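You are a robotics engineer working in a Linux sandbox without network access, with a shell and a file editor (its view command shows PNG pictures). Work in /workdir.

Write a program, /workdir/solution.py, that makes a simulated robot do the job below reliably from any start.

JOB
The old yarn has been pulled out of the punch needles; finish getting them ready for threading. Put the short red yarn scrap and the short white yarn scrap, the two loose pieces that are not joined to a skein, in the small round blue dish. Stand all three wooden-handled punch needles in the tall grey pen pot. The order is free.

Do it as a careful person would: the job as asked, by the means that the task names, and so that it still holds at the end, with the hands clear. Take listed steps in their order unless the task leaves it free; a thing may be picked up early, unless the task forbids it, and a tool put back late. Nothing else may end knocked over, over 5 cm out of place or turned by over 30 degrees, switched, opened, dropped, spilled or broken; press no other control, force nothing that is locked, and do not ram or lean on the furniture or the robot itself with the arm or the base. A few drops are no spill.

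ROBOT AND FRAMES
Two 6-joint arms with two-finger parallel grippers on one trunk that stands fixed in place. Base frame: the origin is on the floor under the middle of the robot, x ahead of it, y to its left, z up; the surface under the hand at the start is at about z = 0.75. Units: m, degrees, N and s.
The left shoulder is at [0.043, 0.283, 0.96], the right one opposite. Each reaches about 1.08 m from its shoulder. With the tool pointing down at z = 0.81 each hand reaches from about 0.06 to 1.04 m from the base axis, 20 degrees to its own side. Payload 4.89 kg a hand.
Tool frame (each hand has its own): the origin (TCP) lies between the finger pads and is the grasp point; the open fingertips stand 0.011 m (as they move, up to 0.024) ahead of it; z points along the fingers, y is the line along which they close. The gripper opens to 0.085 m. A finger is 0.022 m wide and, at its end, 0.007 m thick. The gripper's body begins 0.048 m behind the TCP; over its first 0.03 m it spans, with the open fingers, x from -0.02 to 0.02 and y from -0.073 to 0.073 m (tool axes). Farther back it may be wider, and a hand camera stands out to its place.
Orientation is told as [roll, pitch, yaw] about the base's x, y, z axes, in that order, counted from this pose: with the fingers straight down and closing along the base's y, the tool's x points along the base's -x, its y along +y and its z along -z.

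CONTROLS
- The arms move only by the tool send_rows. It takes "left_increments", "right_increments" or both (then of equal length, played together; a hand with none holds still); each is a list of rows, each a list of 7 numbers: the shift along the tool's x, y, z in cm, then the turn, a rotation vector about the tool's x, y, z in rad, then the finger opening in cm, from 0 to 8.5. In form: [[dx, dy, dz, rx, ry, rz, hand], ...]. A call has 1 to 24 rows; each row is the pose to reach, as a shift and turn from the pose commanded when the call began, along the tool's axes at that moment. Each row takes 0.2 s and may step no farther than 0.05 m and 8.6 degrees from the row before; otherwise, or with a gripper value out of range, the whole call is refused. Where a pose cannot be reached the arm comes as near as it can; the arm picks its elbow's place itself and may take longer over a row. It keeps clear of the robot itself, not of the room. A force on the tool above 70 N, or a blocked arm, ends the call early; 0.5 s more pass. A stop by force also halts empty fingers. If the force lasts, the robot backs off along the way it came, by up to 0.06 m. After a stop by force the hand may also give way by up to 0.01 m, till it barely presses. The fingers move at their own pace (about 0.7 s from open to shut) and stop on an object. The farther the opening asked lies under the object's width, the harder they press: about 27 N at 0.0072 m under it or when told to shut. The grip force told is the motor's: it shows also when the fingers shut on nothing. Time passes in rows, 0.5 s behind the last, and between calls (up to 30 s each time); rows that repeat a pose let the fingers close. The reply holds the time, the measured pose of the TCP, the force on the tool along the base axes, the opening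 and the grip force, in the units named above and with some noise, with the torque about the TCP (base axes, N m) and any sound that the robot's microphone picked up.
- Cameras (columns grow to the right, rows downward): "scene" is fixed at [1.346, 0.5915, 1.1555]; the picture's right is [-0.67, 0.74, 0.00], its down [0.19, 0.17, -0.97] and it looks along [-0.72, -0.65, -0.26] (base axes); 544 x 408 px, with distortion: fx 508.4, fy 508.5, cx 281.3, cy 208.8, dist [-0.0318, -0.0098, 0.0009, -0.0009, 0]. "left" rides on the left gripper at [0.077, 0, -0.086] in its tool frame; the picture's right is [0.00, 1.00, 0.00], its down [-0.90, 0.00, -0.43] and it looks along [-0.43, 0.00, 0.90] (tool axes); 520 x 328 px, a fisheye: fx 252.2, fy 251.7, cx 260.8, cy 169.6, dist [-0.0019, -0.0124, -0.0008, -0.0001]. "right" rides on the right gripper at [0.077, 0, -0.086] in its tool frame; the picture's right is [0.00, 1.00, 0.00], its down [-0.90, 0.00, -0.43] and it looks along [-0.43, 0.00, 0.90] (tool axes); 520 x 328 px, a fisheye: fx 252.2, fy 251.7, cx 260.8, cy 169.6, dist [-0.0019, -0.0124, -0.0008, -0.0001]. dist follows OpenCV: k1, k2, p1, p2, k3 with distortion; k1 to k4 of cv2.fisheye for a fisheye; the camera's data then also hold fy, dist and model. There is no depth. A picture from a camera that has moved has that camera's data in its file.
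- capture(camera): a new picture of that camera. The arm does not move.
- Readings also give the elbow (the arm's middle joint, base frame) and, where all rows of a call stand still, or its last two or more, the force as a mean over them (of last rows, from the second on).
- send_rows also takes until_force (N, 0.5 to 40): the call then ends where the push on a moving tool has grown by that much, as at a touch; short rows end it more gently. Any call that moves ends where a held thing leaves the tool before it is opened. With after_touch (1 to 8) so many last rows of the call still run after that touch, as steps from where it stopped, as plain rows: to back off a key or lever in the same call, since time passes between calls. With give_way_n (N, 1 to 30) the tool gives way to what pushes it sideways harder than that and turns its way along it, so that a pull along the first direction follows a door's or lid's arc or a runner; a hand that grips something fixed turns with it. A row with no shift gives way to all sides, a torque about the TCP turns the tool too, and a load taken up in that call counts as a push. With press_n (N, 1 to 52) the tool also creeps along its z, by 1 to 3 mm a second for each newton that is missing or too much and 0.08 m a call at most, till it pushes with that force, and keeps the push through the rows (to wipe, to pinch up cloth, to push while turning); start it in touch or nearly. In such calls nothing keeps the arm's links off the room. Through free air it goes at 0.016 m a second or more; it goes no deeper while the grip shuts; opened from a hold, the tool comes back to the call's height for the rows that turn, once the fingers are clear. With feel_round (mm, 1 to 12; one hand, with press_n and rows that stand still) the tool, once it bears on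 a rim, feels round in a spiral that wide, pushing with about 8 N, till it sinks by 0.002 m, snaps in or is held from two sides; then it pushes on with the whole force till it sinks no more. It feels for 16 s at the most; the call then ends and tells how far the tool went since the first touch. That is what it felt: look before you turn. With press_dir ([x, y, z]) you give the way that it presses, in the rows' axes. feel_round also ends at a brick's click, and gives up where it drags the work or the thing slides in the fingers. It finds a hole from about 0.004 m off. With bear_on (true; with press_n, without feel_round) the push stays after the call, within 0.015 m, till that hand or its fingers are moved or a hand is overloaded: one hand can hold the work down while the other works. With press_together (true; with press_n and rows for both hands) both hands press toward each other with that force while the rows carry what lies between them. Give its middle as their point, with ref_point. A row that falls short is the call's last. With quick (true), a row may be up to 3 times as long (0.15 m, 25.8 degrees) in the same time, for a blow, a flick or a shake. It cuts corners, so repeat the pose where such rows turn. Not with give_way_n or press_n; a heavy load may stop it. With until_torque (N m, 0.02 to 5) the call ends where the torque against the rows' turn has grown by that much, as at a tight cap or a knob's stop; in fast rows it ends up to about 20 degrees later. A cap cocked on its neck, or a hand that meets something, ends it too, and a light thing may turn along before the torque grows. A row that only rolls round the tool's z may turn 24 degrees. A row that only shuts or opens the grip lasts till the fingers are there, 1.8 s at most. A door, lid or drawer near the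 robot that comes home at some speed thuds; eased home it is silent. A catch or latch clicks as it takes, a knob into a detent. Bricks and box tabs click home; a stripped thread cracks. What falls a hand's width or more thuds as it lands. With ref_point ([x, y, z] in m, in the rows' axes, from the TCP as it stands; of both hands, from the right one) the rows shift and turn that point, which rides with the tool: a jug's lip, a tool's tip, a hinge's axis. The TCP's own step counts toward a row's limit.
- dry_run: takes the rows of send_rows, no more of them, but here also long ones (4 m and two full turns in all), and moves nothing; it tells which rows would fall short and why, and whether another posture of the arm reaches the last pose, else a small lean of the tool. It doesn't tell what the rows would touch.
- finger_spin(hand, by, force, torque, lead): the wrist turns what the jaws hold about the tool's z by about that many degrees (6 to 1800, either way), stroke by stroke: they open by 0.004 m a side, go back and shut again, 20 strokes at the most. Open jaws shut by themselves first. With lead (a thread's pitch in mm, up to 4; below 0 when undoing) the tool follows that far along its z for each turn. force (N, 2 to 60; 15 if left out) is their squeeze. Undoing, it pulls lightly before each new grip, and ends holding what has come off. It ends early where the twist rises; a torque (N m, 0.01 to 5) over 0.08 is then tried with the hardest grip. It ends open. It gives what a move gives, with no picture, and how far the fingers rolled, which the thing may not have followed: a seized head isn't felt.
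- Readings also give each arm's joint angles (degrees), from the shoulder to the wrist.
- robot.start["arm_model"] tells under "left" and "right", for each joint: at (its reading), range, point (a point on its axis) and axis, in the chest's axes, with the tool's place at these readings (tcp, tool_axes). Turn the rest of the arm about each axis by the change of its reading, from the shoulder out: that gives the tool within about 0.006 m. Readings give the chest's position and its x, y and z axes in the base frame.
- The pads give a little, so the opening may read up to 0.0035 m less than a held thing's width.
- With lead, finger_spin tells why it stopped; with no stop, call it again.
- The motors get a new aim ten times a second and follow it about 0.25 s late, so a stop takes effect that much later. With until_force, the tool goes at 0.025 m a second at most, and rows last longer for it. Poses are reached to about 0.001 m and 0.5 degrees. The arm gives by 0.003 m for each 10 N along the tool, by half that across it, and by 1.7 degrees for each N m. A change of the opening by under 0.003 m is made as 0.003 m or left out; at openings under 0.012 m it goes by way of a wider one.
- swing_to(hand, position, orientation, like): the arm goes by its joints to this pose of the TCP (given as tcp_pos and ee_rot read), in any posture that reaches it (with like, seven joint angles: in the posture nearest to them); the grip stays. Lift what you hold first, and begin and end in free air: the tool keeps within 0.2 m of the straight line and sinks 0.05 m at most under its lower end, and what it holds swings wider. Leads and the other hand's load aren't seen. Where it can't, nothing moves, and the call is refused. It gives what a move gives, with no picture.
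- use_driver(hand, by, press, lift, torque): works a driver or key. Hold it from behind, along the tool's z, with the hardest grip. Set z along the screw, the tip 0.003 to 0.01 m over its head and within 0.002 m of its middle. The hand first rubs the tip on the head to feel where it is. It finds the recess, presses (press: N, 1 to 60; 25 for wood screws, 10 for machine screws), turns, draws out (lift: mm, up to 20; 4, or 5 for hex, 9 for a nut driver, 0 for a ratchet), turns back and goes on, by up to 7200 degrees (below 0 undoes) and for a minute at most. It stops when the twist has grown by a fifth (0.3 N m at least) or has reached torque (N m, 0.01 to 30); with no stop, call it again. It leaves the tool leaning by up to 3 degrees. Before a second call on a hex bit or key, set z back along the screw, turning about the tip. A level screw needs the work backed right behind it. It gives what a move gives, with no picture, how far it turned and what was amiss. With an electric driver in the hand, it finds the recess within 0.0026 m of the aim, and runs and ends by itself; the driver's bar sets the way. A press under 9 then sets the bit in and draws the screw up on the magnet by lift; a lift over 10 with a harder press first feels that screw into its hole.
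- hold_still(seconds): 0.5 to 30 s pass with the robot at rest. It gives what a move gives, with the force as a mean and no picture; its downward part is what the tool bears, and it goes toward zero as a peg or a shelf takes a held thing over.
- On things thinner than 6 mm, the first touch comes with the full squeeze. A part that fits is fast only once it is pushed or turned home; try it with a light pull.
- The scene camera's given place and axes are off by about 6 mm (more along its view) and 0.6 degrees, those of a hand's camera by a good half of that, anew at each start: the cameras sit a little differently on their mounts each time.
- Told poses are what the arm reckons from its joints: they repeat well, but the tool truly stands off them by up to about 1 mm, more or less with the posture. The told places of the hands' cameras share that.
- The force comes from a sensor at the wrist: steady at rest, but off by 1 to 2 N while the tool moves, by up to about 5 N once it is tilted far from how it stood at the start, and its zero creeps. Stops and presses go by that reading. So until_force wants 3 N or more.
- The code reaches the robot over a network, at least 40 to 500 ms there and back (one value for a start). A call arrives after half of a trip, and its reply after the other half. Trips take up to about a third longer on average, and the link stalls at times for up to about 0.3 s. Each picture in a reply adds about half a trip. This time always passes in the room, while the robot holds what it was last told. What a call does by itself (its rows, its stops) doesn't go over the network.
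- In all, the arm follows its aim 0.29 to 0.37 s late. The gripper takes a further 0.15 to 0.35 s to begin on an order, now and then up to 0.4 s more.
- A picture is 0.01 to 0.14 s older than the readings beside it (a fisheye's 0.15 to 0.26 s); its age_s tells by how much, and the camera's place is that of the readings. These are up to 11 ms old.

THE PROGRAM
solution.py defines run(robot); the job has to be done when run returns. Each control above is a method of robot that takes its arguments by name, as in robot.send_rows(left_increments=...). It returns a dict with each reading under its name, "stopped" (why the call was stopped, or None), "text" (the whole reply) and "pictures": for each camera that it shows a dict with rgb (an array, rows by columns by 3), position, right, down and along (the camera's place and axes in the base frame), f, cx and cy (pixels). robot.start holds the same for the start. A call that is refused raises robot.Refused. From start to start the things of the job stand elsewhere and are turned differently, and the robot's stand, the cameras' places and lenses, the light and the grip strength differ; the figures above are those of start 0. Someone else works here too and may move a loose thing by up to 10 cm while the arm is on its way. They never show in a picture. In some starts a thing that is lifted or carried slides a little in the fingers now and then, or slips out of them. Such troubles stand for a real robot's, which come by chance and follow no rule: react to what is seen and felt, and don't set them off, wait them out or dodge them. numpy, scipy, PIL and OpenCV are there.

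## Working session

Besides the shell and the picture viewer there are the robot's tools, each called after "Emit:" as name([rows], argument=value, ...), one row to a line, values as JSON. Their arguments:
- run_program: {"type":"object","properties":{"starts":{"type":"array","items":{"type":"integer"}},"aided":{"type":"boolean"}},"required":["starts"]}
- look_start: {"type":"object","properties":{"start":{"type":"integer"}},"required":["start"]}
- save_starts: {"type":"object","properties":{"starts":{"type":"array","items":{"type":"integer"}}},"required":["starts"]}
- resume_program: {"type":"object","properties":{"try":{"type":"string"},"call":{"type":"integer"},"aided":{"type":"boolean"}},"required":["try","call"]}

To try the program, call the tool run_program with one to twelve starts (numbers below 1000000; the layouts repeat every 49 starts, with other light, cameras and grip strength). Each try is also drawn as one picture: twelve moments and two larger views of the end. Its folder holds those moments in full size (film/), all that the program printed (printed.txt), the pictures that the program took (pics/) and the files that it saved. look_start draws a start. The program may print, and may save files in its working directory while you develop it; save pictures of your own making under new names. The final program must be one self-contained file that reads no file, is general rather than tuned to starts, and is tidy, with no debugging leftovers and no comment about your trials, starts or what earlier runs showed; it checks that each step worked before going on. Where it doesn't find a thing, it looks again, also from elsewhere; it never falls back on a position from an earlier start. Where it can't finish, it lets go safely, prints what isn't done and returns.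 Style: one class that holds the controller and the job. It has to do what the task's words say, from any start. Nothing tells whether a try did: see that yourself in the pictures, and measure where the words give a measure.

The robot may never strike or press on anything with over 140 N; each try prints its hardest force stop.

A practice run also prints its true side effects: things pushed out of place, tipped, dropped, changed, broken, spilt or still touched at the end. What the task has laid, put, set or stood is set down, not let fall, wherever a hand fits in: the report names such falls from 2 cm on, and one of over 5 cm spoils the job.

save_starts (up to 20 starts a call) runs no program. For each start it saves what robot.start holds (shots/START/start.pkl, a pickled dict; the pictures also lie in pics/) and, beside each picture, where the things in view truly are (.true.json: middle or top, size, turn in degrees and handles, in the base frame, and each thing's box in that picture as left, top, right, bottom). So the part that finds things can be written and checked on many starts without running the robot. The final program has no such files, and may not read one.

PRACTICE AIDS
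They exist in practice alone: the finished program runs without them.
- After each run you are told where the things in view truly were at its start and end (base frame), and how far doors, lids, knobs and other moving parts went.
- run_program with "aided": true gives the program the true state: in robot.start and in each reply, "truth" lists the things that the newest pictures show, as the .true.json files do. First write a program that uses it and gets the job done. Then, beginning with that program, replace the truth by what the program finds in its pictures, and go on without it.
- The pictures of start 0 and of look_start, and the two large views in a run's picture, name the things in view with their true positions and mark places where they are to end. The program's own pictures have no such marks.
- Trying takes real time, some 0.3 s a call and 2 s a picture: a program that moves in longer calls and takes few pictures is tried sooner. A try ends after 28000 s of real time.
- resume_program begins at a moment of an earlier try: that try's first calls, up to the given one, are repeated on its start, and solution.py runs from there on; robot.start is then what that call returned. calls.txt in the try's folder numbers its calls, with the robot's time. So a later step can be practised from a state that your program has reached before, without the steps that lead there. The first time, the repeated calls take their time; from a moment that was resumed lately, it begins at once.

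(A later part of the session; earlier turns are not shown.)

```bash
cd /workdir; mkdir -p dev view; cat > dev/common.py <<'E'
import pickle, json, numpy as np, cv2, glob
def load(s):
    d=pickle.load(open(f'/workdir/shots/{s}/start.pkl','rb'))
    th={}
    for c in ('scene','left','right'):
        for t in json.load(open(f'/workdir/shots/{s}/pics/000_{c}.true.json'))['things']:
            th[(t['name'],tuple(t['centre']))]=t
    return d,list(th.values())
def save(name,img): cv2.imwrite('/workdir/view/'+name,img[...,::-1] if img.ndim==3 else img)
def grid(ims,n):
    h=max(i.shape[0] for i in ims); w=max(i.shape[1] for i in ims)
    out=np.zeros((h*((len(ims)+n-1)//n),w*n,3),np.uint8)
    for k,i in enumerate(ims):
        if i.ndim==2: i=np.dstack([i]*3)
        out[k//n*h:k//n*h+i.shape[0],k%n*w:k%n*w+i.shape[1]]=i
    return out
E
cd dev; python3 -c "
from common import *
for s in range(30):
    d,th=load(s)
    print(s,d['left_tcp_pos'],d['left_ee_rot'],d['right_tcp_pos'],d['right_ee_rot'],d['chest position'],d['pictures']['scene']['position'], d['pictures']['scene']['rgb'].shape,d['pictures']['left']['rgb'].shape,d['pictures']['left']['f'])
    for t in sorted(th,key=lambda t:t['name']): print('   ',t['name'],t['centre'],t.get('size'),t.get('yaw'),t.get('tilt'),t.get('foot_top_z',t.get('top_z')))
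for k in range(0,30,6):
    ims=[]
    for s in range(k,k+6):
        d,th=load(s)
        for c in ('scene','right','left'):
            im=d['pictures'][c]['rgb'].copy(); cv2.putText(im,str(s),(5,25),0,0.8,(0,255,0),2); ims.append(im)
    save(f'g{k}a.png',grid(ims[:9],3));save(f'g{k}b.png',grid(ims[9:],3))
"
```

```text
0 [0.5125, 0.2274, 1.1589] [0.0, -0.1, 0.0] [0.5887, -0.2492, 1.1187] [0.0, 0.0, 0.0] [0.0001, 0.0001, 0.9601] [1.346  0.5915 1.1555] (408, 544, 3) (328, 520, 3) 252.2
    dish for yarn ends [0.709, 0.067, 0.773] [0.09, 0.088, 0.046] 134.0 0 [0.75, 0.796]
    pen pot [1.048, 0.145, 0.799] [0.08, 0.08, 0.098] 12.0 0 [0.75, 0.848]
    punch needle [0.901, -0.017, 0.764] [0.132, 0.03, 0.03] 171.0 162 [0.743, 0.785]
    punch needle [0.899, 0.014, 0.764] [0.136, 0.03, 0.03] 168.0 18 [0.743, 0.785]
    punch needle [0.892, 0.049, 0.764] [0.139, 0.03, 0.03] 170.0 162 [0.743, 0.785]
    red yarn [0.695, 0.211, 0.753] None None None 0.787
    red yarn scrap [0.502, 0.116, 0.753] None None None 0.759
    white yarn scrap [0.492, -0.001, 0.753] None None None 0.76
    yarn skein [0.664, 0.4, 0.79] [0.167, 0.09, 0.079] 90.0 0 [0.75, 0.829]
1 [0.5039, 0.2449, 1.1302] [0.0, 0.1, 0.0] [0.5745, -0.2662, 1.0805] [0.0, 0.0, 0.0] [-0.0, 0.0001, 0.96] [0.2518 0.6797 1.0984] (408, 544, 3) (328, 520, 3) 252.2
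    dish for yarn ends [0.616, -0.043, 0.773] [0.09, 0.088, 0.046] -155.0 0 [0.75, 0.796]
    embroidery frame [0.795, -0.38, 0.787] [0.497, 0.483, 0.075] 90.0 0 [0.75, 0.825]
    pen pot [0.941, 0.151, 0.799] [0.08, 0.08, 0.098] 173.0 0 [0.75, 0.848]
    punch needle [0.801, -0.067, 0.764] [0.132, 0.03, 0.03] 171.0 162 [0.743, 0.785]
    punch needle [0.799, -0.036, 0.764] [0.136, 0.03, 0.03] 168.0 18 [0.743, 0.785]
    punch needle [0.792, -0.001, 0.764] [0.139, 0.03, 0.03] 170.0 162 [0.743, 0.785]
    red yarn [0.595, 0.161, 0.753] None None None 0.787
    red yarn scrap [0.402, 0.066, 0.753] None None None 0.759
    white yarn scrap [0.392, -0.051, 0.753] None None None 0.76
    yarn skein [0.564, 0.35, 0.79] [0.167, 0.09, 0.079] 90.0 0 [0.75, 0.829]
    yarn skein [0.689, 0.38, 0.79] [0.167, 0.093, 0.08] 90.0 0 [0.75, 0.83]
2 [0.5336, 0.1711, 1.1625] [0.0, 0.0, 0.0] [0.5016, -0.2483, 1.1462] [0.0, 0.0, 0.1] [-0.0001, 0.0, 0.96] [1.0741 0.5556 1.1866] (408, 544, 3) (328, 520, 3) 252.2
    dish for yarn ends [0.573, -0.042, 0.773] [0.09, 0.088, 0.046] 46.0 0 [0.75, 0.796]
    pen pot [0.789, 0.153, 0.799] [0.08, 0.08, 0.098] -34.0 0 [0.75, 0.848]
    punch needle [0.801, -0.067, 0.764] [0.132, 0.03, 0.03] 171.0 162 [0.743, 0.785]
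    punch needle [0.799, -0.036, 0.764] [0.136, 0.03, 0.03] 168.0 18 [0.743, 0.785]
    punch needle [0.792, -0.001, 0.764] [0.139, 0.03, 0.03] 170.0 162 [0.743, 0.785]
    red yarn [0.595, 0.161, 0.753] None None None 0.787
    red yarn scrap [0.402, 0.066, 0.753] None None None 0.759
    white yarn scrap [0.392, -0.051, 0.753] None None None 0.76
    yarn skein [0.564, 0.35, 0.79] [0.167, 0.09, 0.079] 90.0 0 [0.75, 0.829]
3 [0.5305, 0.1806, 1.0826] [0.0, 0.0, 0.0] [0.4904, -0.2713, 1.1546] [0.0, 0.0, 0.0] [0.0002, -0.0001, 0.96] [ 0.232  -0.7372  1.0967] (408, 544, 3) (328, 520, 3) 252.2
    black yarn [0.812, 0.246, 0.754] None None None 0.787
    dish for yarn ends [0.564, -0.043, 0.773] [0.09, 0.088, 0.046] 155.0 0 [0.75, 0.796]
    pen pot [0.96, 0.049, 0.799] [0.08, 0.08, 0.098] -171.0 0 [0.75, 0.848]
    punch needle [0.801, -0.067, 0.764] [0.132, 0.03, 0.03] 171.0 162 [0.743, 0.785]
    punch needle [0.799, -0.036, 0.764] [0.136, 0.03, 0.03] 168.0 18 [0.743, 0.785]
    punch needle [0.792, -0.001, 0.764] [0.139, 0.03, 0.03] 170.0 162 [0.743, 0.785]
    red yarn [0.595, 0.161, 0.753] None None None 0.787
    red yarn scrap [0.402, 0.066, 0.753] None None None 0.759
    white yarn scrap [0.392, -0.051, 0.753] None None None 0.76
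    yarn skein [0.564, 0.35, 0.79] [0.167, 0.09, 0.079] 90.0 0 [0.75, 0.829]
    yarn skein [0.689, 0.38, 0.79] [0.167, 0.093, 0.08] 90.0 0 [0.75, 0.83]
4 [0.5961, 0.2171, 1.1351] [0.0, 0.0, 0.0] [0.5096, -0.2335, 1.166] [0.0, 0.0, 0.0] [-0.0001, 0.0001, 0.9601] [0.2408 0.6224 1.1518] (408, 544, 3) (328, 520, 3) 252.2
    dish for yarn ends [0.656, 0.017, 0.773] [0.09, 0.088, 0.046] 67.0 0 [0.75, 0.796]
    pen pot [0.887, 0.099, 0.799] [0.08, 0.08, 0.098] -30.0 0 [0.75, 0.848]
    phone holder's jaw [1.019, 0.201, 1.034] None None None None
    punch needle [0.851, -0.067, 0.764] [0.132, 0.03, 0.03] 171.0 162 [0.743, 0.785]
    punch needle [0.849, -0.036, 0.764] [0.136, 0.03, 0.03] 168.0 18 [0.743, 0.785]
    punch needle [0.842, -0.001, 0.764] [0.139, 0.03, 0.03] 170.0 162 [0.743, 0.785]
    red yarn [0.645, 0.161, 0.753] None None None 0.787
    red yarn scrap [0.452, 0.066, 0.753] None None None 0.759
    white yarn scrap [0.442, -0.051, 0.753] None None None 0.76
    yarn skein [0.614, 0.35, 0.79] [0.167, 0.09, 0.079] 90.0 0 [0.75, 0.829]
    yarn skein [0.739, 0.38, 0.79] [0.167, 0.093, 0.08] 90.0 0 [0.75, 0.83]
5 [0.5296, 0.1839, 1.081] [0.0, 0.0, 0.0] [0.5656, -0.2866, 1.1053] [0.0, 0.0, 0.0] [0.0001, 0.0, 0.9601] [0.2387 0.5626 1.2368] (408, 544, 3) (328, 520, 3) 252.2
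    dish for yarn ends [0.623, -0.058, 0.773] [0.09, 0.088, 0.046] 98.0 0 [0.75, 0.796]
    embroidery frame [0.845, -0.38, 0.787] [0.497, 0.483, 0.075] 90.0 0 [0.75, 0.825]
    pen pot [0.811, 0.151, 0.799] [0.08, 0.08, 0.098] 121.0 0 [0.75, 0.848]
    punch needle [0.851, -0.067, 0.764] [0.132, 0.03, 0.03] 171.0 162 [0.743, 0.785]
    punch needle [0.849, -0.036, 0.764] [0.136, 0.03, 0.03] 168.0 18 [0.743, 0.785]
    punch needle [0.842, -0.001, 0.764] [0.139, 0.03, 0.03] 170.0 162 [0.743, 0.785]
    red yarn [0.645, 0.161, 0.753] None None None 0.787
    red yarn scrap [0.452, 0.066, 0.753] None None None 0.759
    white yarn scrap [0.442, -0.051, 0.753] None None None 0.76
    yarn skein [0.614, 0.35, 0.79] [0.167, 0.09, 0.079] 90.0 0 [0.75, 0.829]
    yarn skein [0.739, 0.38, 0.79] [0.167, 0.093, 0.08] 90.0 0 [0.75, 0.83]
6 [0.5788, 0.1648, 1.0667] [0.0, 0.0, 0.0] [0.5489, -0.3288, 1.1417] [0.0, 0.0, 0.0] [-0.0, 0.0001, 0.9599] [ 1.1251 -0.7056  1.1482] (408, 544, 3) (328, 520, 3) 252.2
    black yarn [0.811, 0.197, 0.754] None None None 0.787
    dish for yarn ends [0.545, -0.082, 0.773] [0.09, 0.088, 0.046] 1.0 0 [0.75, 0.796]
    embroidery frame [0.795, -0.429, 0.787] [0.497, 0.483, 0.075] 90.0 0 [0.75, 0.825]
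    marker pen [0.87, 0.265, 0.759] [0.135, 0.02, 0.018] 168.0 0 [0.75, 0.768]
    pen pot [0.868, 0.108, 0.799] [0.08, 0.08, 0.098] 73.0 0 [0.75, 0.848]
    phone holder's jaw [0.969, 0.152, 1.034] None None None None
    punch needle [0.801, -0.117, 0.764] [0.132, 0.03, 0.03] 171.0 162 [0.743, 0.785]
    punch needle [0.799, -0.086, 0.764] [0.136, 0.03, 0.03] 168.0 18 [0.743, 0.785]
    punch needle [0.792, -0.051, 0.764] [0.139, 0.03, 0.03] 170.0 162 [0.743, 0.785]
    red yarn [0.595, 0.111, 0.753] None None None 0.787
    red yarn scrap [0.402, 0.016, 0.753] None None None 0.759
    white yarn scrap [0.392, -0.101, 0.753] None None None 0.76
    yarn skein [0.564, 0.3, 0.79] [0.167, 0.09, 0.079] 90.0 0 [0.75, 0.829]
    yarn skein [0.689, 0.33, 0.79] [0.167, 0.093, 0.08] 90.0 0 [0.75, 0.83]
7 [0.5879, 0.2277, 1.1013] [-0.1, -0.1, 0.0] [0.5764, -0.2611, 1.0895] [0.1, 0.0, -0.1] [0.0002, -0.0001, 0.9602] [0.8048 0.8188 1.0928] (408, 544, 3) (328, 520, 3) 252.2
    black yarn [0.862, 0.246, 0.754] None None None 0.787
    dish for yarn ends [0.612, -0.048, 0.773] [0.09, 0.088, 0.046] 68.0 0 [0.75, 0.796]
    embroidery frame [0.845, -0.38, 0.787] [0.497, 0.483, 0.075] 90.0 0 [0.75, 0.825]
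    pen pot [1.018, 0.142, 0.799] [0.08, 0.08, 0.098] 88.0 0 [0.75, 0.848]
    phone holder's jaw [1.019, 0.201, 1.034] None None None None
    punch needle [0.851, -0.067, 0.764] [0.132, 0.03, 0.03] 171.0 162 [0.743, 0.785]
    punch needle [0.849, -0.036, 0.764] [0.136, 0.03, 0.03] 168.0 18 [0.743, 0.785]
    punch needle [0.842, -0.001, 0.764] [0.139, 0.03, 0.03] 170.0 162 [0.743, 0.785]
    red yarn [0.645, 0.161, 0.753] None None None 0.787
    red yarn scrap [0.452, 0.066, 0.753] None None None 0.759
    white yarn scrap [0.442, -0.051, 0.753] None None None 0.76
    yarn skein [0.614, 0.35, 0.79] [0.167, 0.09, 0.079] 90.0 0 [0.75, 0.829]
    yarn skein [0.739, 0.38, 0.79] [0.167, 0.093, 0.08] 90.0 0 [0.75, 0.83]
8 [0.523, 0.2022, 1.1148] [0.0, 0.0, 0.0] [0.5826, -0.1985, 1.0635] [0.0, 0.1, -0.1] [0.0001, 0.0001, 0.9599] [ 1.3136 -0.4251  1.2304] (408, 544, 3) (328, 520, 3) 252.2
    dish for yarn ends [0.539, 0.082, 0.773] [0.09, 0.088, 0.046] 104.0 0 [0.75, 0.796]
    embroidery frame [0.795, -0.33, 0.787] [0.497, 0.483, 0.075] 90.0 0 [0.75, 0.825]
    pen pot [0.958, 0.103, 0.799] [0.08, 0.08, 0.098] 116.0 0 [0.75, 0.848]
    punch needle [0.801, -0.017, 0.764] [0.132, 0.03, 0.03] 171.0 162 [0.743, 0.785]
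    punch needle [0.799, 0.014, 0.764] [0.136, 0.03, 0.03] 168.0 18 [0.743, 0.785]
    punch needle [0.792, 0.049, 0.764] [0.139, 0.03, 0.03] 170.0 162 [0.743, 0.785]
    red yarn [0.595, 0.211, 0.753] None None None 0.787
    red yarn scrap [0.402, 0.116, 0.753] None None None 0.759
    white yarn scrap [0.392, -0.001, 0.753] None None None 0.76
    yarn skein [0.564, 0.4, 0.79] [0.167, 0.09, 0.079] 90.0 0 [0.75, 0.829]
    yarn skein [0.689, 0.43, 0.79] [0.167, 0.093, 0.08] 90.0 0 [0.75, 0.83]
9 [0.5201, 0.2081, 1.0925] [0.0, 0.0, 0.0] [0.6096, -0.255, 1.0671] [0.0, 0.0, 0.0] [0.0001, 0.0, 0.96] [ 1.3258 -0.9619  1.2757] (408, 544, 3) (328, 520, 3) 252.2
    dish for yarn ends [0.649, -0.009, 0.773] [0.09, 0.088, 0.046] 20.0 0 [0.75, 0.796]
    embroidery frame [0.895, -0.33, 0.787] [0.497, 0.483, 0.075] 90.0 0 [0.75, 0.825]
    pen pot [0.961, 0.172, 0.799] [0.08, 0.08, 0.098] 125.0 0 [0.75, 0.848]
    punch needle [0.901, -0.017, 0.764] [0.132, 0.03, 0.03] 171.0 162 [0.743, 0.785]
    punch needle [0.899, 0.014, 0.764] [0.136, 0.03, 0.03] 168.0 18 [0.743, 0.785]
    punch needle [0.892, 0.049, 0.764] [0.139, 0.03, 0.03] 170.0 162 [0.743, 0.785]
    red yarn [0.695, 0.211, 0.753] None None None 0.787
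    red yarn scrap [0.502, 0.116, 0.753] None None None 0.759
    white yarn scrap [0.492, -0.001, 0.753] None None None 0.76
    yarn skein [0.664, 0.4, 0.79] [0.167, 0.09, 0.079] 90.0 0 [0.75, 0.829]
10 [0.523, 0.288, 1.0831] [0.0, 0.0, 0.0] [0.5355, -0.1665, 1.1518] [0.0, 0.0, 0.0] [0.0, 0.0002, 0.9601] [ 1.3663 -0.755   1.161 ] (408, 544, 3) (328, 520, 3) 252.2
    black yarn [0.812, 0.296, 0.754] None None None 0.787
    dish for yarn ends [0.556, 0.073, 0.773] [0.09, 0.088, 0.046] -128.0 0 [0.75, 0.796]
    pen pot [0.827, 0.16, 0.799] [0.08, 0.08, 0.098] -57.0 0 [0.75, 0.848]
    punch needle [0.801, -0.017, 0.764] [0.132, 0.03, 0.03] 171.0 162 [0.743, 0.785]
    punch needle [0.799, 0.014, 0.764] [0.136, 0.03, 0.03] 168.0 18 [0.743, 0.785]
    punch needle [0.792, 0.049, 0.764] [0.139, 0.03, 0.03] 170.0 162 [0.743, 0.785]
    red yarn [0.595, 0.211, 0.753] None None None 0.787
    red yarn scrap [0.402, 0.116, 0.753] None None None 0.759
    white yarn scrap [0.392, -0.001, 0.753] None None None 0.76
    yarn skein [0.564, 0.4, 0.79] [0.167, 0.09, 0.079] 90.0 0 [0.75, 0.829]
    yarn skein [0.689, 0.43, 0.79] [0.167, 0.093, 0.08] 90.0 0 [0.75, 0.83]
11 [0.6079, 0.317, 1.0616] [0.0, 0.0, -0.1] [0.6114, -0.3262, 1.0934] [0.0, 0.0, 0.1] [0.0002, -0.0001, 0.96] [ 1.5085 -0.3283  1.1775] (408, 544, 3) (328, 520, 3) 252.2
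    black yarn [0.911, 0.247, 0.754] None None None 0.787
    dish for yarn ends [0.713, -0.047, 0.773] [0.09, 0.088, 0.046] 46.0 0 [0.75, 0.796]
    embroidery frame [0.895, -0.379, 0.787] [0.497, 0.483, 0.075] 90.0 0 [0.75, 0.825]
    pen pot [1.034, 0.083, 0.799] [0.08, 0.08, 0.098] 135.0 0 [0.75, 0.848]
    punch needle [0.901, -0.067, 0.764] [0.132, 0.03, 0.03] 171.0 162 [0.743, 0.785]
    punch needle [0.899, -0.036, 0.764] [0.136, 0.03, 0.03] 168.0 18 [0.743, 0.785]
    punch needle [0.892, -0.001, 0.764] [0.139, 0.03, 0.03] 170.0 162 [0.743, 0.785]
    red yarn [0.695, 0.161, 0.753] None None None 0.787
    red yarn scrap [0.502, 0.066, 0.753] None None None 0.759
    white yarn scrap [0.492, -0.051, 0.753] None None None 0.76
    yarn skein [0.664, 0.35, 0.79] [0.167, 0.09, 0.079] 90.0 0 [0.75, 0.829]
    yarn skein [0.789, 0.38, 0.79] [0.167, 0.093, 0.08] 90.0 0 [0.75, 0.83]
12 [0.5947, 0.3186, 1.1071] [0.0, 0.0, 0.0] [0.5066, -0.239, 1.1443] [0.0, 0.0, 0.0] [-0.0002, 0.0, 0.96] [ 0.9587 -0.7449  1.1708] (408, 544, 3) (328, 520, 3) 252.2
    black yarn [0.862, 0.246, 0.754] None None None 0.787
    dish for yarn ends [0.701, -0.011, 0.773] [0.09, 0.088, 0.046] -92.0 0 [0.75, 0.796]
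    pen pot [0.968, 0.15, 0.799] [0.08, 0.08, 0.098] 66.0 0 [0.75, 0.848]
    phone holder's jaw [1.019, 0.201, 1.034] None None None None
    punch needle [0.851, -0.067, 0.764] [0.132, 0.03, 0.03] 171.0 162 [0.743, 0.785]
    punch needle [0.849, -0.036, 0.764] [0.136, 0.03, 0.03] 168.0 18 [0.743, 0.785]
    punch needle [0.842, -0.001, 0.764] [0.139, 0.03, 0.03] 170.0 162 [0.743, 0.785]
    red yarn [0.645, 0.161, 0.753] None None None 0.787
    red yarn scrap [0.452, 0.066, 0.753] None None None 0.759
    white yarn scrap [0.442, -0.051, 0.753] None None None 0.76
    yarn skein [0.614, 0.35, 0.79] [0.167, 0.09, 0.079] 90.0 0 [0.75, 0.829]
    yarn skein [0.739, 0.38, 0.79] [0.167, 0.093, 0.08] 90.0 0 [0.75, 0.83]
13 [0.5976, 0.2027, 1.1284] [0.1, -0.1, -0.1] [0.5713, -0.3576, 1.1401] [0.0, 0.0, -0.1] [0.0002, -0.0001, 0.9601] [ 1.2555 -0.6375  1.1551] (408, 544, 3) (328, 520, 3) 252.2
    dish for yarn ends [0.597, -0.077, 0.773] [0.09, 0.088, 0.046] -87.0 0 [0.75, 0.796]
    embroidery frame [0.845, -0.43, 0.787] [0.497, 0.483, 0.075] 90.0 0 [0.75, 0.825]
    pen pot [0.965, 0.059, 0.799] [0.08, 0.08, 0.098] -55.0 0 [0.75, 0.848]
    phone holder's jaw [1.019, 0.151, 1.034] None None None None
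    punch needle [0.851, -0.117, 0.764] [0.132, 0.03, 0.03] 171.0 162 [0.743, 0.785]
    punch needle [0.849, -0.086, 0.764] [0.136, 0.03, 0.03] 168.0 18 [0.743, 0.785]
    punch needle [0.842, -0.051, 0.764] [0.139, 0.03, 0.03] 170.0 162 [0.743, 0.785]
    red yarn [0.645, 0.111, 0.753] None None None 0.787
    red yarn scrap [0.452, 0.016, 0.753] None None None 0.759
    white yarn scrap [0.442, -0.101, 0.753] None None None 0.76
    yarn skein [0.614, 0.3, 0.79] [0.167, 0.09, 0.079] 90.0 0 [0.75, 0.829]
    yarn skein [0.739, 0.33, 0.79] [0.167, 0.093, 0.08] 90.0 0 [0.75, 0.83]
14 [0.5228, 0.202, 1.1314] [0.0, 0.1, 0.1] [0.6183, -0.3125, 1.0814] [0.0, 0.0, 0.1] [0.0001, 0.0001, 0.9601] [ 1.0871 -0.7855  1.2454] (408, 544, 3) (328, 520, 3) 252.2
    dish for yarn ends [0.652, -0.008, 0.773] [0.09, 0.088, 0.046] -161.0 0 [0.75, 0.796]
    embroidery frame [0.895, -0.379, 0.787] [0.497, 0.483, 0.075] 90.0 0 [0.75, 0.825]
    pen pot [1.028, 0.145, 0.799] [0.08, 0.08, 0.098] 7.0 0 [0.75, 0.848]
    punch needle [0.901, -0.067, 0.764] [0.132, 0.03, 0.03] 171.0 162 [0.743, 0.785]
    punch needle [0.899, -0.036, 0.764] [0.136, 0.03, 0.03] 168.0 18 [0.743, 0.785]
    punch needle [0.892, -0.001, 0.764] [0.139, 0.03, 0.03] 170.0 162 [0.743, 0.785]
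    red yarn [0.695, 0.161, 0.753] None None None 0.787
    red yarn scrap [0.502, 0.066, 0.753] None None None 0.759
    white yarn scrap [0.492, -0.051, 0.753] None None None 0.76
    yarn skein [0.664, 0.35, 0.79] [0.167, 0.09, 0.079] 90.0 0 [0.75, 0.829]
15 [0.5289, 0.1861, 1.1513] [0.0, 0.0, 0.1] [0.5658, -0.3545, 1.0731] [0.0, 0.0, 0.0] [0.0001, -0.0, 0.9601] [ 0.8802 -0.8505  1.0907] (408, 544, 3) (328, 520, 3) 252.2
    dish for yarn ends [0.585, -0.043, 0.773] [0.09, 0.088, 0.046] 1.0 0 [0.75, 0.796]
    embroidery frame [0.845, -0.429, 0.787] [0.497, 0.483, 0.075] 90.0 0 [0.75, 0.825]
    pen pot [0.897, 0.076, 0.799] [0.08, 0.08, 0.098] -136.0 0 [0.75, 0.848]
    punch needle [0.851, -0.117, 0.764] [0.132, 0.03, 0.03] 171.0 162 [0.743, 0.785]
    punch needle [0.849, -0.086, 0.764] [0.136, 0.03, 0.03] 168.0 18 [0.743, 0.785]
    punch needle [0.842, -0.051, 0.764] [0.139, 0.03, 0.03] 170.0 162 [0.743, 0.785]
    red yarn [0.645, 0.111, 0.753] None None None 0.787
    red yarn scrap [0.452, 0.016, 0.753] None None None 0.759
    white yarn scrap [0.442, -0.101, 0.753] None None None 0.76
    yarn skein [0.614, 0.3, 0.79] [0.167, 0.09, 0.079] 90.0 0 [0.75, 0.829]
    yarn skein [0.739, 0.33, 0.79] [0.167, 0.093, 0.08] 90.0 0 [0.75, 0.83]
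16 [0.6528, 0.2905, 1.0963] [0.0, 0.2, -0.1] [0.5822, -0.1841, 1.0748] [0.0, 0.0, 0.0] [-0.0, 0.0002, 0.96] [ 1.1011 -0.5685  1.1774] (408, 544, 3) (328, 520, 3) 252.2
    black yarn [0.862, 0.246, 0.754] None None None 0.787
    black yarn snippet [0.88, 0.429, 0.751] None None None 0.751
    dish for yarn ends [0.679, -0.001, 0.773] [0.09, 0.088, 0.046] -32.0 0 [0.75, 0.796]
    embroidery frame [0.845, -0.38, 0.787] [0.497, 0.483, 0.075] 90.0 0 [0.75, 0.825]
    marker pen [0.92, 0.315, 0.759] [0.135, 0.02, 0.018] 168.0 0 [0.75, 0.768]
    pen pot [0.819, 0.122, 0.799] [0.08, 0.08, 0.098] -61.0 0 [0.75, 0.848]
    phone holder's jaw [1.019, 0.201, 1.034] None None None None
    punch needle [0.851, -0.067, 0.764] [0.132, 0.03, 0.03] 171.0 162 [0.743, 0.785]
    punch needle [0.849, -0.036, 0.764] [0.136, 0.03, 0.03] 168.0 18 [0.743, 0.785]
    punch needle [0.842, -0.001, 0.764] [0.139, 0.03, 0.03] 170.0 162 [0.743, 0.785]
    red yarn [0.645, 0.161, 0.753] None None None 0.787
    red yarn scrap [0.452, 0.066, 0.753] None None None 0.759
    white yarn scrap [0.442, -0.051, 0.753] None None None 0.76
    yarn skein [0.614, 0.35, 0.79] [0.167, 0.09, 0.079] 90.0 0 [0.75, 0.829]
    yarn skein [0.739, 0.38, 0.79] [0.167, 0.093, 0.08] 90.0 0 [0.75, 0.83]
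17 [0.5198, 0.2101, 1.1624] [0.0, 0.0, 0.0] [0.525, -0.1962, 1.1677] [0.0, 0.0, 0.0] [0.0001, -0.0001, 0.96] [ 0.8532 -1.0476  1.3361] (408, 544, 3) (328, 520, 3) 252.2
    dish for yarn ends [0.603, -0.04, 0.773] [0.09, 0.088, 0.046] -80.0 0 [0.75, 0.796]
    pen pot [0.898, 0.106, 0.799] [0.08, 0.08, 0.098] -164.0 0 [0.75, 0.848]
    punch needle [0.851, -0.067, 0.764] [0.132, 0.03, 0.03] 171.0 162 [0.743, 0.785]
    punch needle [0.849, -0.036, 0.764] [0.136, 0.03, 0.03] 168.0 18 [0.743, 0.785]
    punch needle [0.842, -0.001, 0.764] [0.139, 0.03, 0.03] 170.0 162 [0.743, 0.785]
    red yarn [0.645, 0.161, 0.753] None None None 0.787
    red yarn scrap [0.452, 0.066, 0.753] None None None 0.759
    white yarn scrap [0.442, -0.051, 0.753] None None None 0.76
    yarn skein [0.614, 0.35, 0.79] [0.167, 0.09, 0.079] 90.0 0 [0.75, 0.829]
18 [0.5966, 0.2237, 1.0803] [0.0, 0.0, 0.0] [0.515, -0.2207, 1.0992] [0.0, 0.0, 0.0] [-0.0001, -0.0, 0.96] [ 1.2863 -0.4199  1.079 ] (408, 544, 3) (328, 520, 3) 252.2
    black yarn [0.812, 0.196, 0.754] None None None 0.787
    black yarn snippet [0.83, 0.379, 0.751] None None None 0.751
    dish for yarn ends [0.608, -0.098, 0.773] [0.09, 0.088, 0.046] 75.0 0 [0.75, 0.796]
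    marker pen [0.87, 0.265, 0.759] [0.135, 0.02, 0.018] 168.0 0 [0.75, 0.768]
    pen pot [0.851, 0.059, 0.799] [0.08, 0.08, 0.098] 140.0 0 [0.75, 0.848]
    phone holder's jaw [0.969, 0.151, 1.034] None None None None
    punch needle [0.801, -0.117, 0.764] [0.132, 0.03, 0.03] 171.0 162 [0.743, 0.785]
    punch needle [0.799, -0.086, 0.764] [0.136, 0.03, 0.03] 168.0 18 [0.743, 0.785]
    punch needle [0.792, -0.051, 0.764] [0.139, 0.03, 0.03] 170.0 162 [0.743, 0.785]
    red yarn [0.595, 0.111, 0.753] None None None 0.787
    red yarn scrap [0.402, 0.016, 0.753] None None None 0.759
    white yarn scrap [0.392, -0.101, 0.753] None None None 0.76
    yarn skein [0.564, 0.3, 0.79] [0.167, 0.09, 0.079] 90.0 0 [0.75, 0.829]
    yarn skein [0.689, 0.33, 0.79] [0.167, 0.093, 0.08] 90.0 0 [0.75, 0.83]
19 [0.5064, 0.2398, 1.0815] [0.0, 0.1, 0.0] [0.5903, -0.2255, 1.1111] [0.0, -0.1, 0.0] [-0.0, 0.0002, 0.9601] [1.4379 0.4069 1.211 ] (408, 544, 3) (328, 520, 3) 252.2
    dish for yarn ends [0.704, -0.041, 0.773] [0.09, 0.088, 0.046] -100.0 0 [0.75, 0.796]
    pen pot [1.04, 0.098, 0.799] [0.08, 0.08, 0.098] 168.0 0 [0.75, 0.848]
    punch needle [0.901, -0.117, 0.764] [0.132, 0.03, 0.03] 171.0 162 [0.743, 0.785]
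    punch needle [0.899, -0.086, 0.764] [0.136, 0.03, 0.03] 168.0 18 [0.743, 0.785]
    punch needle [0.892, -0.051, 0.764] [0.139, 0.03, 0.03] 170.0 162 [0.743, 0.785]
    red yarn [0.695, 0.111, 0.753] None None None 0.787
    red yarn scrap [0.502, 0.016, 0.753] None None None 0.759
    white yarn scrap [0.492, -0.101, 0.753] None None None 0.76
    yarn skein [0.664, 0.3, 0.79] [0.167, 0.09, 0.079] 90.0 0 [0.75, 0.829]
    yarn skein [0.789, 0.33, 0.79] [0.167, 0.093, 0.08] 90.0 0 [0.75, 0.83]
20 [0.5334, 0.1717, 1.1118] [0.0, 0.1, 0.0] [0.6717, -0.3477, 1.0886] [0.0, 0.0, 0.0] [-0.0002, -0.0002, 0.96] [ 1.2927 -0.54    1.208 ] (408, 544, 3) (328, 520, 3) 252.2
    dish for yarn ends [0.672, -0.045, 0.773] [0.09, 0.088, 0.046] -17.0 0 [0.75, 0.796]
    embroidery frame [0.845, -0.38, 0.787] [0.497, 0.483, 0.075] 90.0 0 [0.75, 0.825]
    pen pot [0.873, 0.15, 0.799] [0.08, 0.08, 0.098] -16.0 0 [0.75, 0.848]
    punch needle [0.851, -0.067, 0.764] [0.132, 0.03, 0.03] 171.0 162 [0.743, 0.785]
    punch needle [0.849, -0.036, 0.764] [0.136, 0.03, 0.03] 168.0 18 [0.743, 0.785]
    punch needle [0.842, -0.001, 0.764] [0.139, 0.03, 0.03] 170.0 162 [0.743, 0.785]
    red yarn [0.645, 0.161, 0.753] None None None 0.787
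    red yarn scrap [0.452, 0.066, 0.753] None None None 0.759
    white yarn scrap [0.442, -0.051, 0.753] None None None 0.76
    yarn skein [0.614, 0.35, 0.79] [0.167, 0.09, 0.079] 90.0 0 [0.75, 0.829]
    yarn skein [0.739, 0.38, 0.79] [0.167, 0.093, 0.08] 90.0 0 [0.75, 0.83]
21 [0.5566, 0.2148, 1.1228] [0.0, 0.0, 0.1] [0.637, -0.3821, 1.1239] [-0.1, 0.0, 0.1] [-0.0, -0.0, 0.9599] [0.4092 0.6557 1.1302] (408, 544, 3) (328, 520, 3) 252.2
    dish for yarn ends [0.7, -0.023, 0.773] [0.09, 0.088, 0.046] -88.0 0 [0.75, 0.796]
    embroidery frame [0.895, -0.429, 0.787] [0.497, 0.483, 0.075] 90.0 0 [0.75, 0.825]
    pen pot [0.931, 0.091, 0.799] [0.08, 0.08, 0.098] -71.0 0 [0.75, 0.848]
    punch needle [0.901, -0.117, 0.764] [0.132, 0.03, 0.03] 171.0 162 [0.743, 0.785]
    punch needle [0.899, -0.086, 0.764] [0.136, 0.03, 0.03] 168.0 18 [0.743, 0.785]
    punch needle [0.892, -0.051, 0.764] [0.139, 0.03, 0.03] 170.0 162 [0.743, 0.785]
    red yarn [0.695, 0.111, 0.753] None None None 0.787
    red yarn scrap [0.502, 0.016, 0.753] None None None 0.759
    white yarn scrap [0.492, -0.101, 0.753] None None None 0.76
    yarn skein [0.664, 0.3, 0.79] [0.167, 0.09, 0.079] 90.0 0 [0.75, 0.829]
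    yarn skein [0.789, 0.33, 0.79] [0.167, 0.093, 0.08] 90.0 0 [0.75, 0.83]
22 [0.5196, 0.2118, 1.0982] [0.1, 0.0, -0.2] [0.5842, -0.2652, 1.1525] [0.0, -0.1, 0.1] [-0.0001, 0.0001, 0.96] [0.5932 0.7784 1.1726] (408, 544, 3) (328, 520, 3) 252.2
    dish for yarn ends [0.609, 0.051, 0.773] [0.09, 0.088, 0.046] -57.0 0 [0.75, 0.796]
    pen pot [0.947, 0.162, 0.799] [0.08, 0.08, 0.098] -69.0 0 [0.75, 0.848]
    punch needle [0.851, -0.017, 0.764] [0.132, 0.03, 0.03] 171.0 162 [0.743, 0.785]
    punch needle [0.849, 0.014, 0.764] [0.136, 0.03, 0.03] 168.0 18 [0.743, 0.785]
    punch needle [0.842, 0.049, 0.764] [0.139, 0.03, 0.03] 170.0 162 [0.743, 0.785]
    red yarn [0.645, 0.211, 0.753] None None None 0.787
    red yarn scrap [0.452, 0.116, 0.753] None None None 0.759
    white yarn scrap [0.442, -0.001, 0.753] None None None 0.76
    yarn skein [0.614, 0.4, 0.79] [0.167, 0.09, 0.079] 90.0 0 [0.75, 0.829]
    yarn skein [0.739, 0.43, 0.79] [0.167, 0.093, 0.08] 90.0 0 [0.75, 0.83]
23 [0.6196, 0.2423, 1.0892] [0.0, 0.1, -0.1] [0.5233, -0.2008, 1.1361] [0.0, 0.0, 0.0] [-0.0, 0.0001, 0.9601] [0.5425 0.7621 1.2659] (408, 544, 3) (328, 520, 3) 252.2
    black yarn [0.812, 0.296, 0.754] None None None 0.787
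    dish for yarn ends [0.605, 0.008, 0.773] [0.09, 0.088, 0.046] -38.0 0 [0.75, 0.796]
    marker pen [0.87, 0.365, 0.759] [0.135, 0.02, 0.018] 168.0 0 [0.75, 0.768]
    pen pot [0.851, 0.204, 0.799] [0.08, 0.08, 0.098] 148.0 0 [0.75, 0.848]
    punch needle [0.801, -0.017, 0.764] [0.132, 0.03, 0.03] 171.0 162 [0.743, 0.785]
    punch needle [0.799, 0.014, 0.764] [0.136, 0.03, 0.03] 168.0 18 [0.743, 0.785]
    punch needle [0.792, 0.049, 0.764] [0.139, 0.03, 0.03] 170.0 162 [0.743, 0.785]
    red yarn [0.595, 0.211, 0.753] None None None 0.787
    red yarn scrap [0.402, 0.116, 0.753] None None None 0.759
    white yarn scrap [0.392, -0.001, 0.753] None None None 0.76
    yarn skein [0.564, 0.4, 0.79] [0.167, 0.09, 0.079] 90.0 0 [0.75, 0.829]
    yarn skein [0.689, 0.43, 0.79] [0.167, 0.093, 0.08] 90.0 0 [0.75, 0.83]
24 [0.623, 0.1835, 1.0654] [0.0, 0.0, 0.0] [0.538, -0.3071, 1.1642] [0.0, 0.0, 0.1] [0.0002, 0.0002, 0.9601] [ 0.6351 -0.8503  1.1584] (408, 544, 3) (328, 520, 3) 252.2
    black yarn [0.861, 0.197, 0.754] None None None 0.787
    dish for yarn ends [0.675, -0.1, 0.773] [0.09, 0.088, 0.046] -81.0 0 [0.75, 0.796]
    marker pen [0.92, 0.265, 0.759] [0.135, 0.02, 0.018] 168.0 0 [0.75, 0.768]
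    pen pot [1.002, -0.037, 0.799] [0.08, 0.08, 0.098] 161.0 0 [0.75, 0.848]
    phone holder's jaw [1.019, 0.152, 1.034] None None None None
    punch needle [0.851, -0.117, 0.764] [0.132, 0.03, 0.03] 171.0 162 [0.743, 0.785]
    punch needle [0.849, -0.086, 0.764] [0.136, 0.03, 0.03] 168.0 18 [0.743, 0.785]
    punch needle [0.842, -0.051, 0.764] [0.139, 0.03, 0.03] 170.0 162 [0.743, 0.785]
    red yarn [0.645, 0.111, 0.753] None None None 0.787
    red yarn scrap [0.452, 0.016, 0.753] None None None 0.759
    white yarn scrap [0.442, -0.101, 0.753] None None None 0.76
    yarn skein [0.614, 0.3, 0.79] [0.167, 0.09, 0.079] 90.0 0 [0.75, 0.829]
    yarn skein [0.739, 0.33, 0.79] [0.167, 0.093, 0.08] 90.0 0 [0.75, 0.83]
25 [0.5318, 0.1774, 1.1591] [0.0, 0.0, 0.0] [0.5742, -0.3143, 1.0786] [0.0, 0.0, 0.0] [0.0, 0.0002, 0.9601] [ 1.0236 -0.751   1.1975] (408, 544, 3) (328, 520, 3) 252.2
    dish for yarn ends [0.638, -0.09, 0.773] [0.09, 0.088, 0.046] -30.0 0 [0.75, 0.796]
    embroidery frame [0.845, -0.429, 0.787] [0.497, 0.483, 0.075] 90.0 0 [0.75, 0.825]
    pen pot [0.903, 0.103, 0.799] [0.08, 0.08, 0.098] -152.0 0 [0.75, 0.848]
    punch needle [0.851, -0.117, 0.764] [0.132, 0.03, 0.03] 171.0 162 [0.743, 0.785]
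    punch needle [0.849, -0.086, 0.764] [0.136, 0.03, 0.03] 168.0 18 [0.743, 0.785]
    punch needle [0.842, -0.051, 0.764] [0.139, 0.03, 0.03] 170.0 162 [0.743, 0.785]
    red yarn [0.645, 0.111, 0.753] None None None 0.787
    red yarn scrap [0.452, 0.016, 0.753] None None None 0.759
    white yarn scrap [0.442, -0.101, 0.753] None None None 0.76
    yarn skein [0.614, 0.3, 0.79] [0.167, 0.09, 0.079] 90.0 0 [0.75, 0.829]
26 [0.5182, 0.2139, 1.1607] [0.0, 0.0, 0.0] [0.4813, -0.2878, 1.1597] [0.0, 0.0, 0.0] [-0.0001, 0.0, 0.96] [ 0.2721 -0.7191  1.1756] (408, 544, 3) (328, 520, 3) 252.2
    dish for yarn ends [0.666, -0.079, 0.773] [0.09, 0.088, 0.046] 132.0 0 [0.75, 0.796]
    pen pot [1.02, 0.053, 0.799] [0.08, 0.08, 0.098] 176.0 0 [0.75, 0.848]
    punch needle [0.901, -0.117, 0.764] [0.132, 0.03, 0.03] 171.0 162 [0.743, 0.785]
    punch needle [0.899, -0.086, 0.764] [0.136, 0.03, 0.03] 168.0 18 [0.743, 0.785]
    punch needle [0.892, -0.051, 0.764] [0.139, 0.03, 0.03] 170.0 162 [0.743, 0.785]
    red yarn scrap [0.502, 0.016, 0.753] None None None 0.759
    white yarn scrap [0.492, -0.101, 0.753] None None None 0.76
    yarn skein [0.664, 0.3, 0.79] [0.167, 0.09, 0.079] 90.0 0 [0.75, 0.829]
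27 [0.4948, 0.2632, 1.1004] [0.0, 0.1, 0.0] [0.5539, -0.2286, 1.1312] [0.0, 0.0, 0.0] [0.0001, -0.0, 0.9599] [ 1.1885 -0.6434  1.1092] (408, 544, 3) (328, 520, 3) 252.2
    dish for yarn ends [0.599, 0.019, 0.773] [0.09, 0.088, 0.046] 146.0 0 [0.75, 0.796]
    pen pot [0.988, 0.167, 0.799] [0.08, 0.08, 0.098] -98.0 0 [0.75, 0.848]
    punch needle [0.851, -0.067, 0.764] [0.132, 0.03, 0.03] 171.0 162 [0.743, 0.785]
    punch needle [0.849, -0.036, 0.764] [0.136, 0.03, 0.03] 168.0 18 [0.743, 0.785]
    punch needle [0.842, -0.001, 0.764] [0.139, 0.03, 0.03] 170.0 162 [0.743, 0.785]
    red yarn [0.645, 0.161, 0.753] None None None 0.787
    red yarn scrap [0.452, 0.066, 0.753] None None None 0.759
    white yarn scrap [0.442, -0.051, 0.753] None None None 0.76
    yarn skein [0.614, 0.35, 0.79] [0.167, 0.09, 0.079] 90.0 0 [0.75, 0.829]
    yarn skein [0.739, 0.38, 0.79] [0.167, 0.093, 0.08] 90.0 0 [0.75, 0.83]
28 [0.6207, 0.1901, 1.1086] [0.0, 0.0, 0.0] [0.5523, -0.2466, 1.1269] [0.0, 0.1, 0.0] [0.0, -0.0, 0.9601] [ 0.2985 -0.6926  1.1356] (408, 544, 3) (328, 520, 3) 252.2
    dish for yarn ends [0.664, -0.046, 0.773] [0.09, 0.088, 0.046] 130.0 0 [0.75, 0.796]
    pen pot [0.957, 0.124, 0.799] [0.08, 0.08, 0.098] 44.0 0 [0.75, 0.848]
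    punch needle [0.901, -0.067, 0.764] [0.132, 0.03, 0.03] 171.0 162 [0.743, 0.785]
    punch needle [0.899, -0.036, 0.764] [0.136, 0.03, 0.03] 168.0 18 [0.743, 0.785]
    punch needle [0.892, -0.001, 0.764] [0.139, 0.03, 0.03] 170.0 162 [0.743, 0.785]
    red yarn [0.695, 0.161, 0.753] None None None 0.787
    red yarn scrap [0.502, 0.066, 0.753] None None None 0.759
    white yarn scrap [0.492, -0.051, 0.753] None None None 0.76
    yarn skein [0.664, 0.35, 0.79] [0.167, 0.09, 0.079] 90.0 0 [0.75, 0.829]
    yarn skein [0.789, 0.38, 0.79] [0.167, 0.093, 0.08] 90.0 0 [0.75, 0.83]
29 [0.5435, 0.1369, 1.1369] [0.0, 0.0, 0.0] [0.4992, -0.2553, 1.1288] [0.0, 0.0, 0.0] [0.0, -0.0002, 0.9601] [1.2044 0.5988 1.2275] (408, 544, 3) (328, 520, 3) 252.2
    dish for yarn ends [0.733, -0.052, 0.773] [0.09, 0.088, 0.046] -32.0 0 [0.75, 0.796]
    pen pot [1.003, 0.104, 0.799] [0.08, 0.08, 0.098] -28.0 0 [0.75, 0.848]
    punch needle [0.901, -0.117, 0.764] [0.132, 0.03, 0.03] 171.0 162 [0.743, 0.785]
    punch needle [0.899, -0.086, 0.764] [0.136, 0.03, 0.03] 168.0 18 [0.743, 0.785]
    punch needle [0.892, -0.051, 0.764] [0.139, 0.03, 0.03] 170.0 162 [0.743, 0.785]
    red yarn [0.695, 0.111, 0.753] None None None 0.787
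    red yarn scrap [0.502, 0.016, 0.753] None None None 0.759
    white yarn scrap [0.492, -0.101, 0.753] None None None 0.76
    yarn skein [0.664, 0.3, 0.79] [0.167, 0.09, 0.079] 90.0 0 [0.75, 0.829]
```

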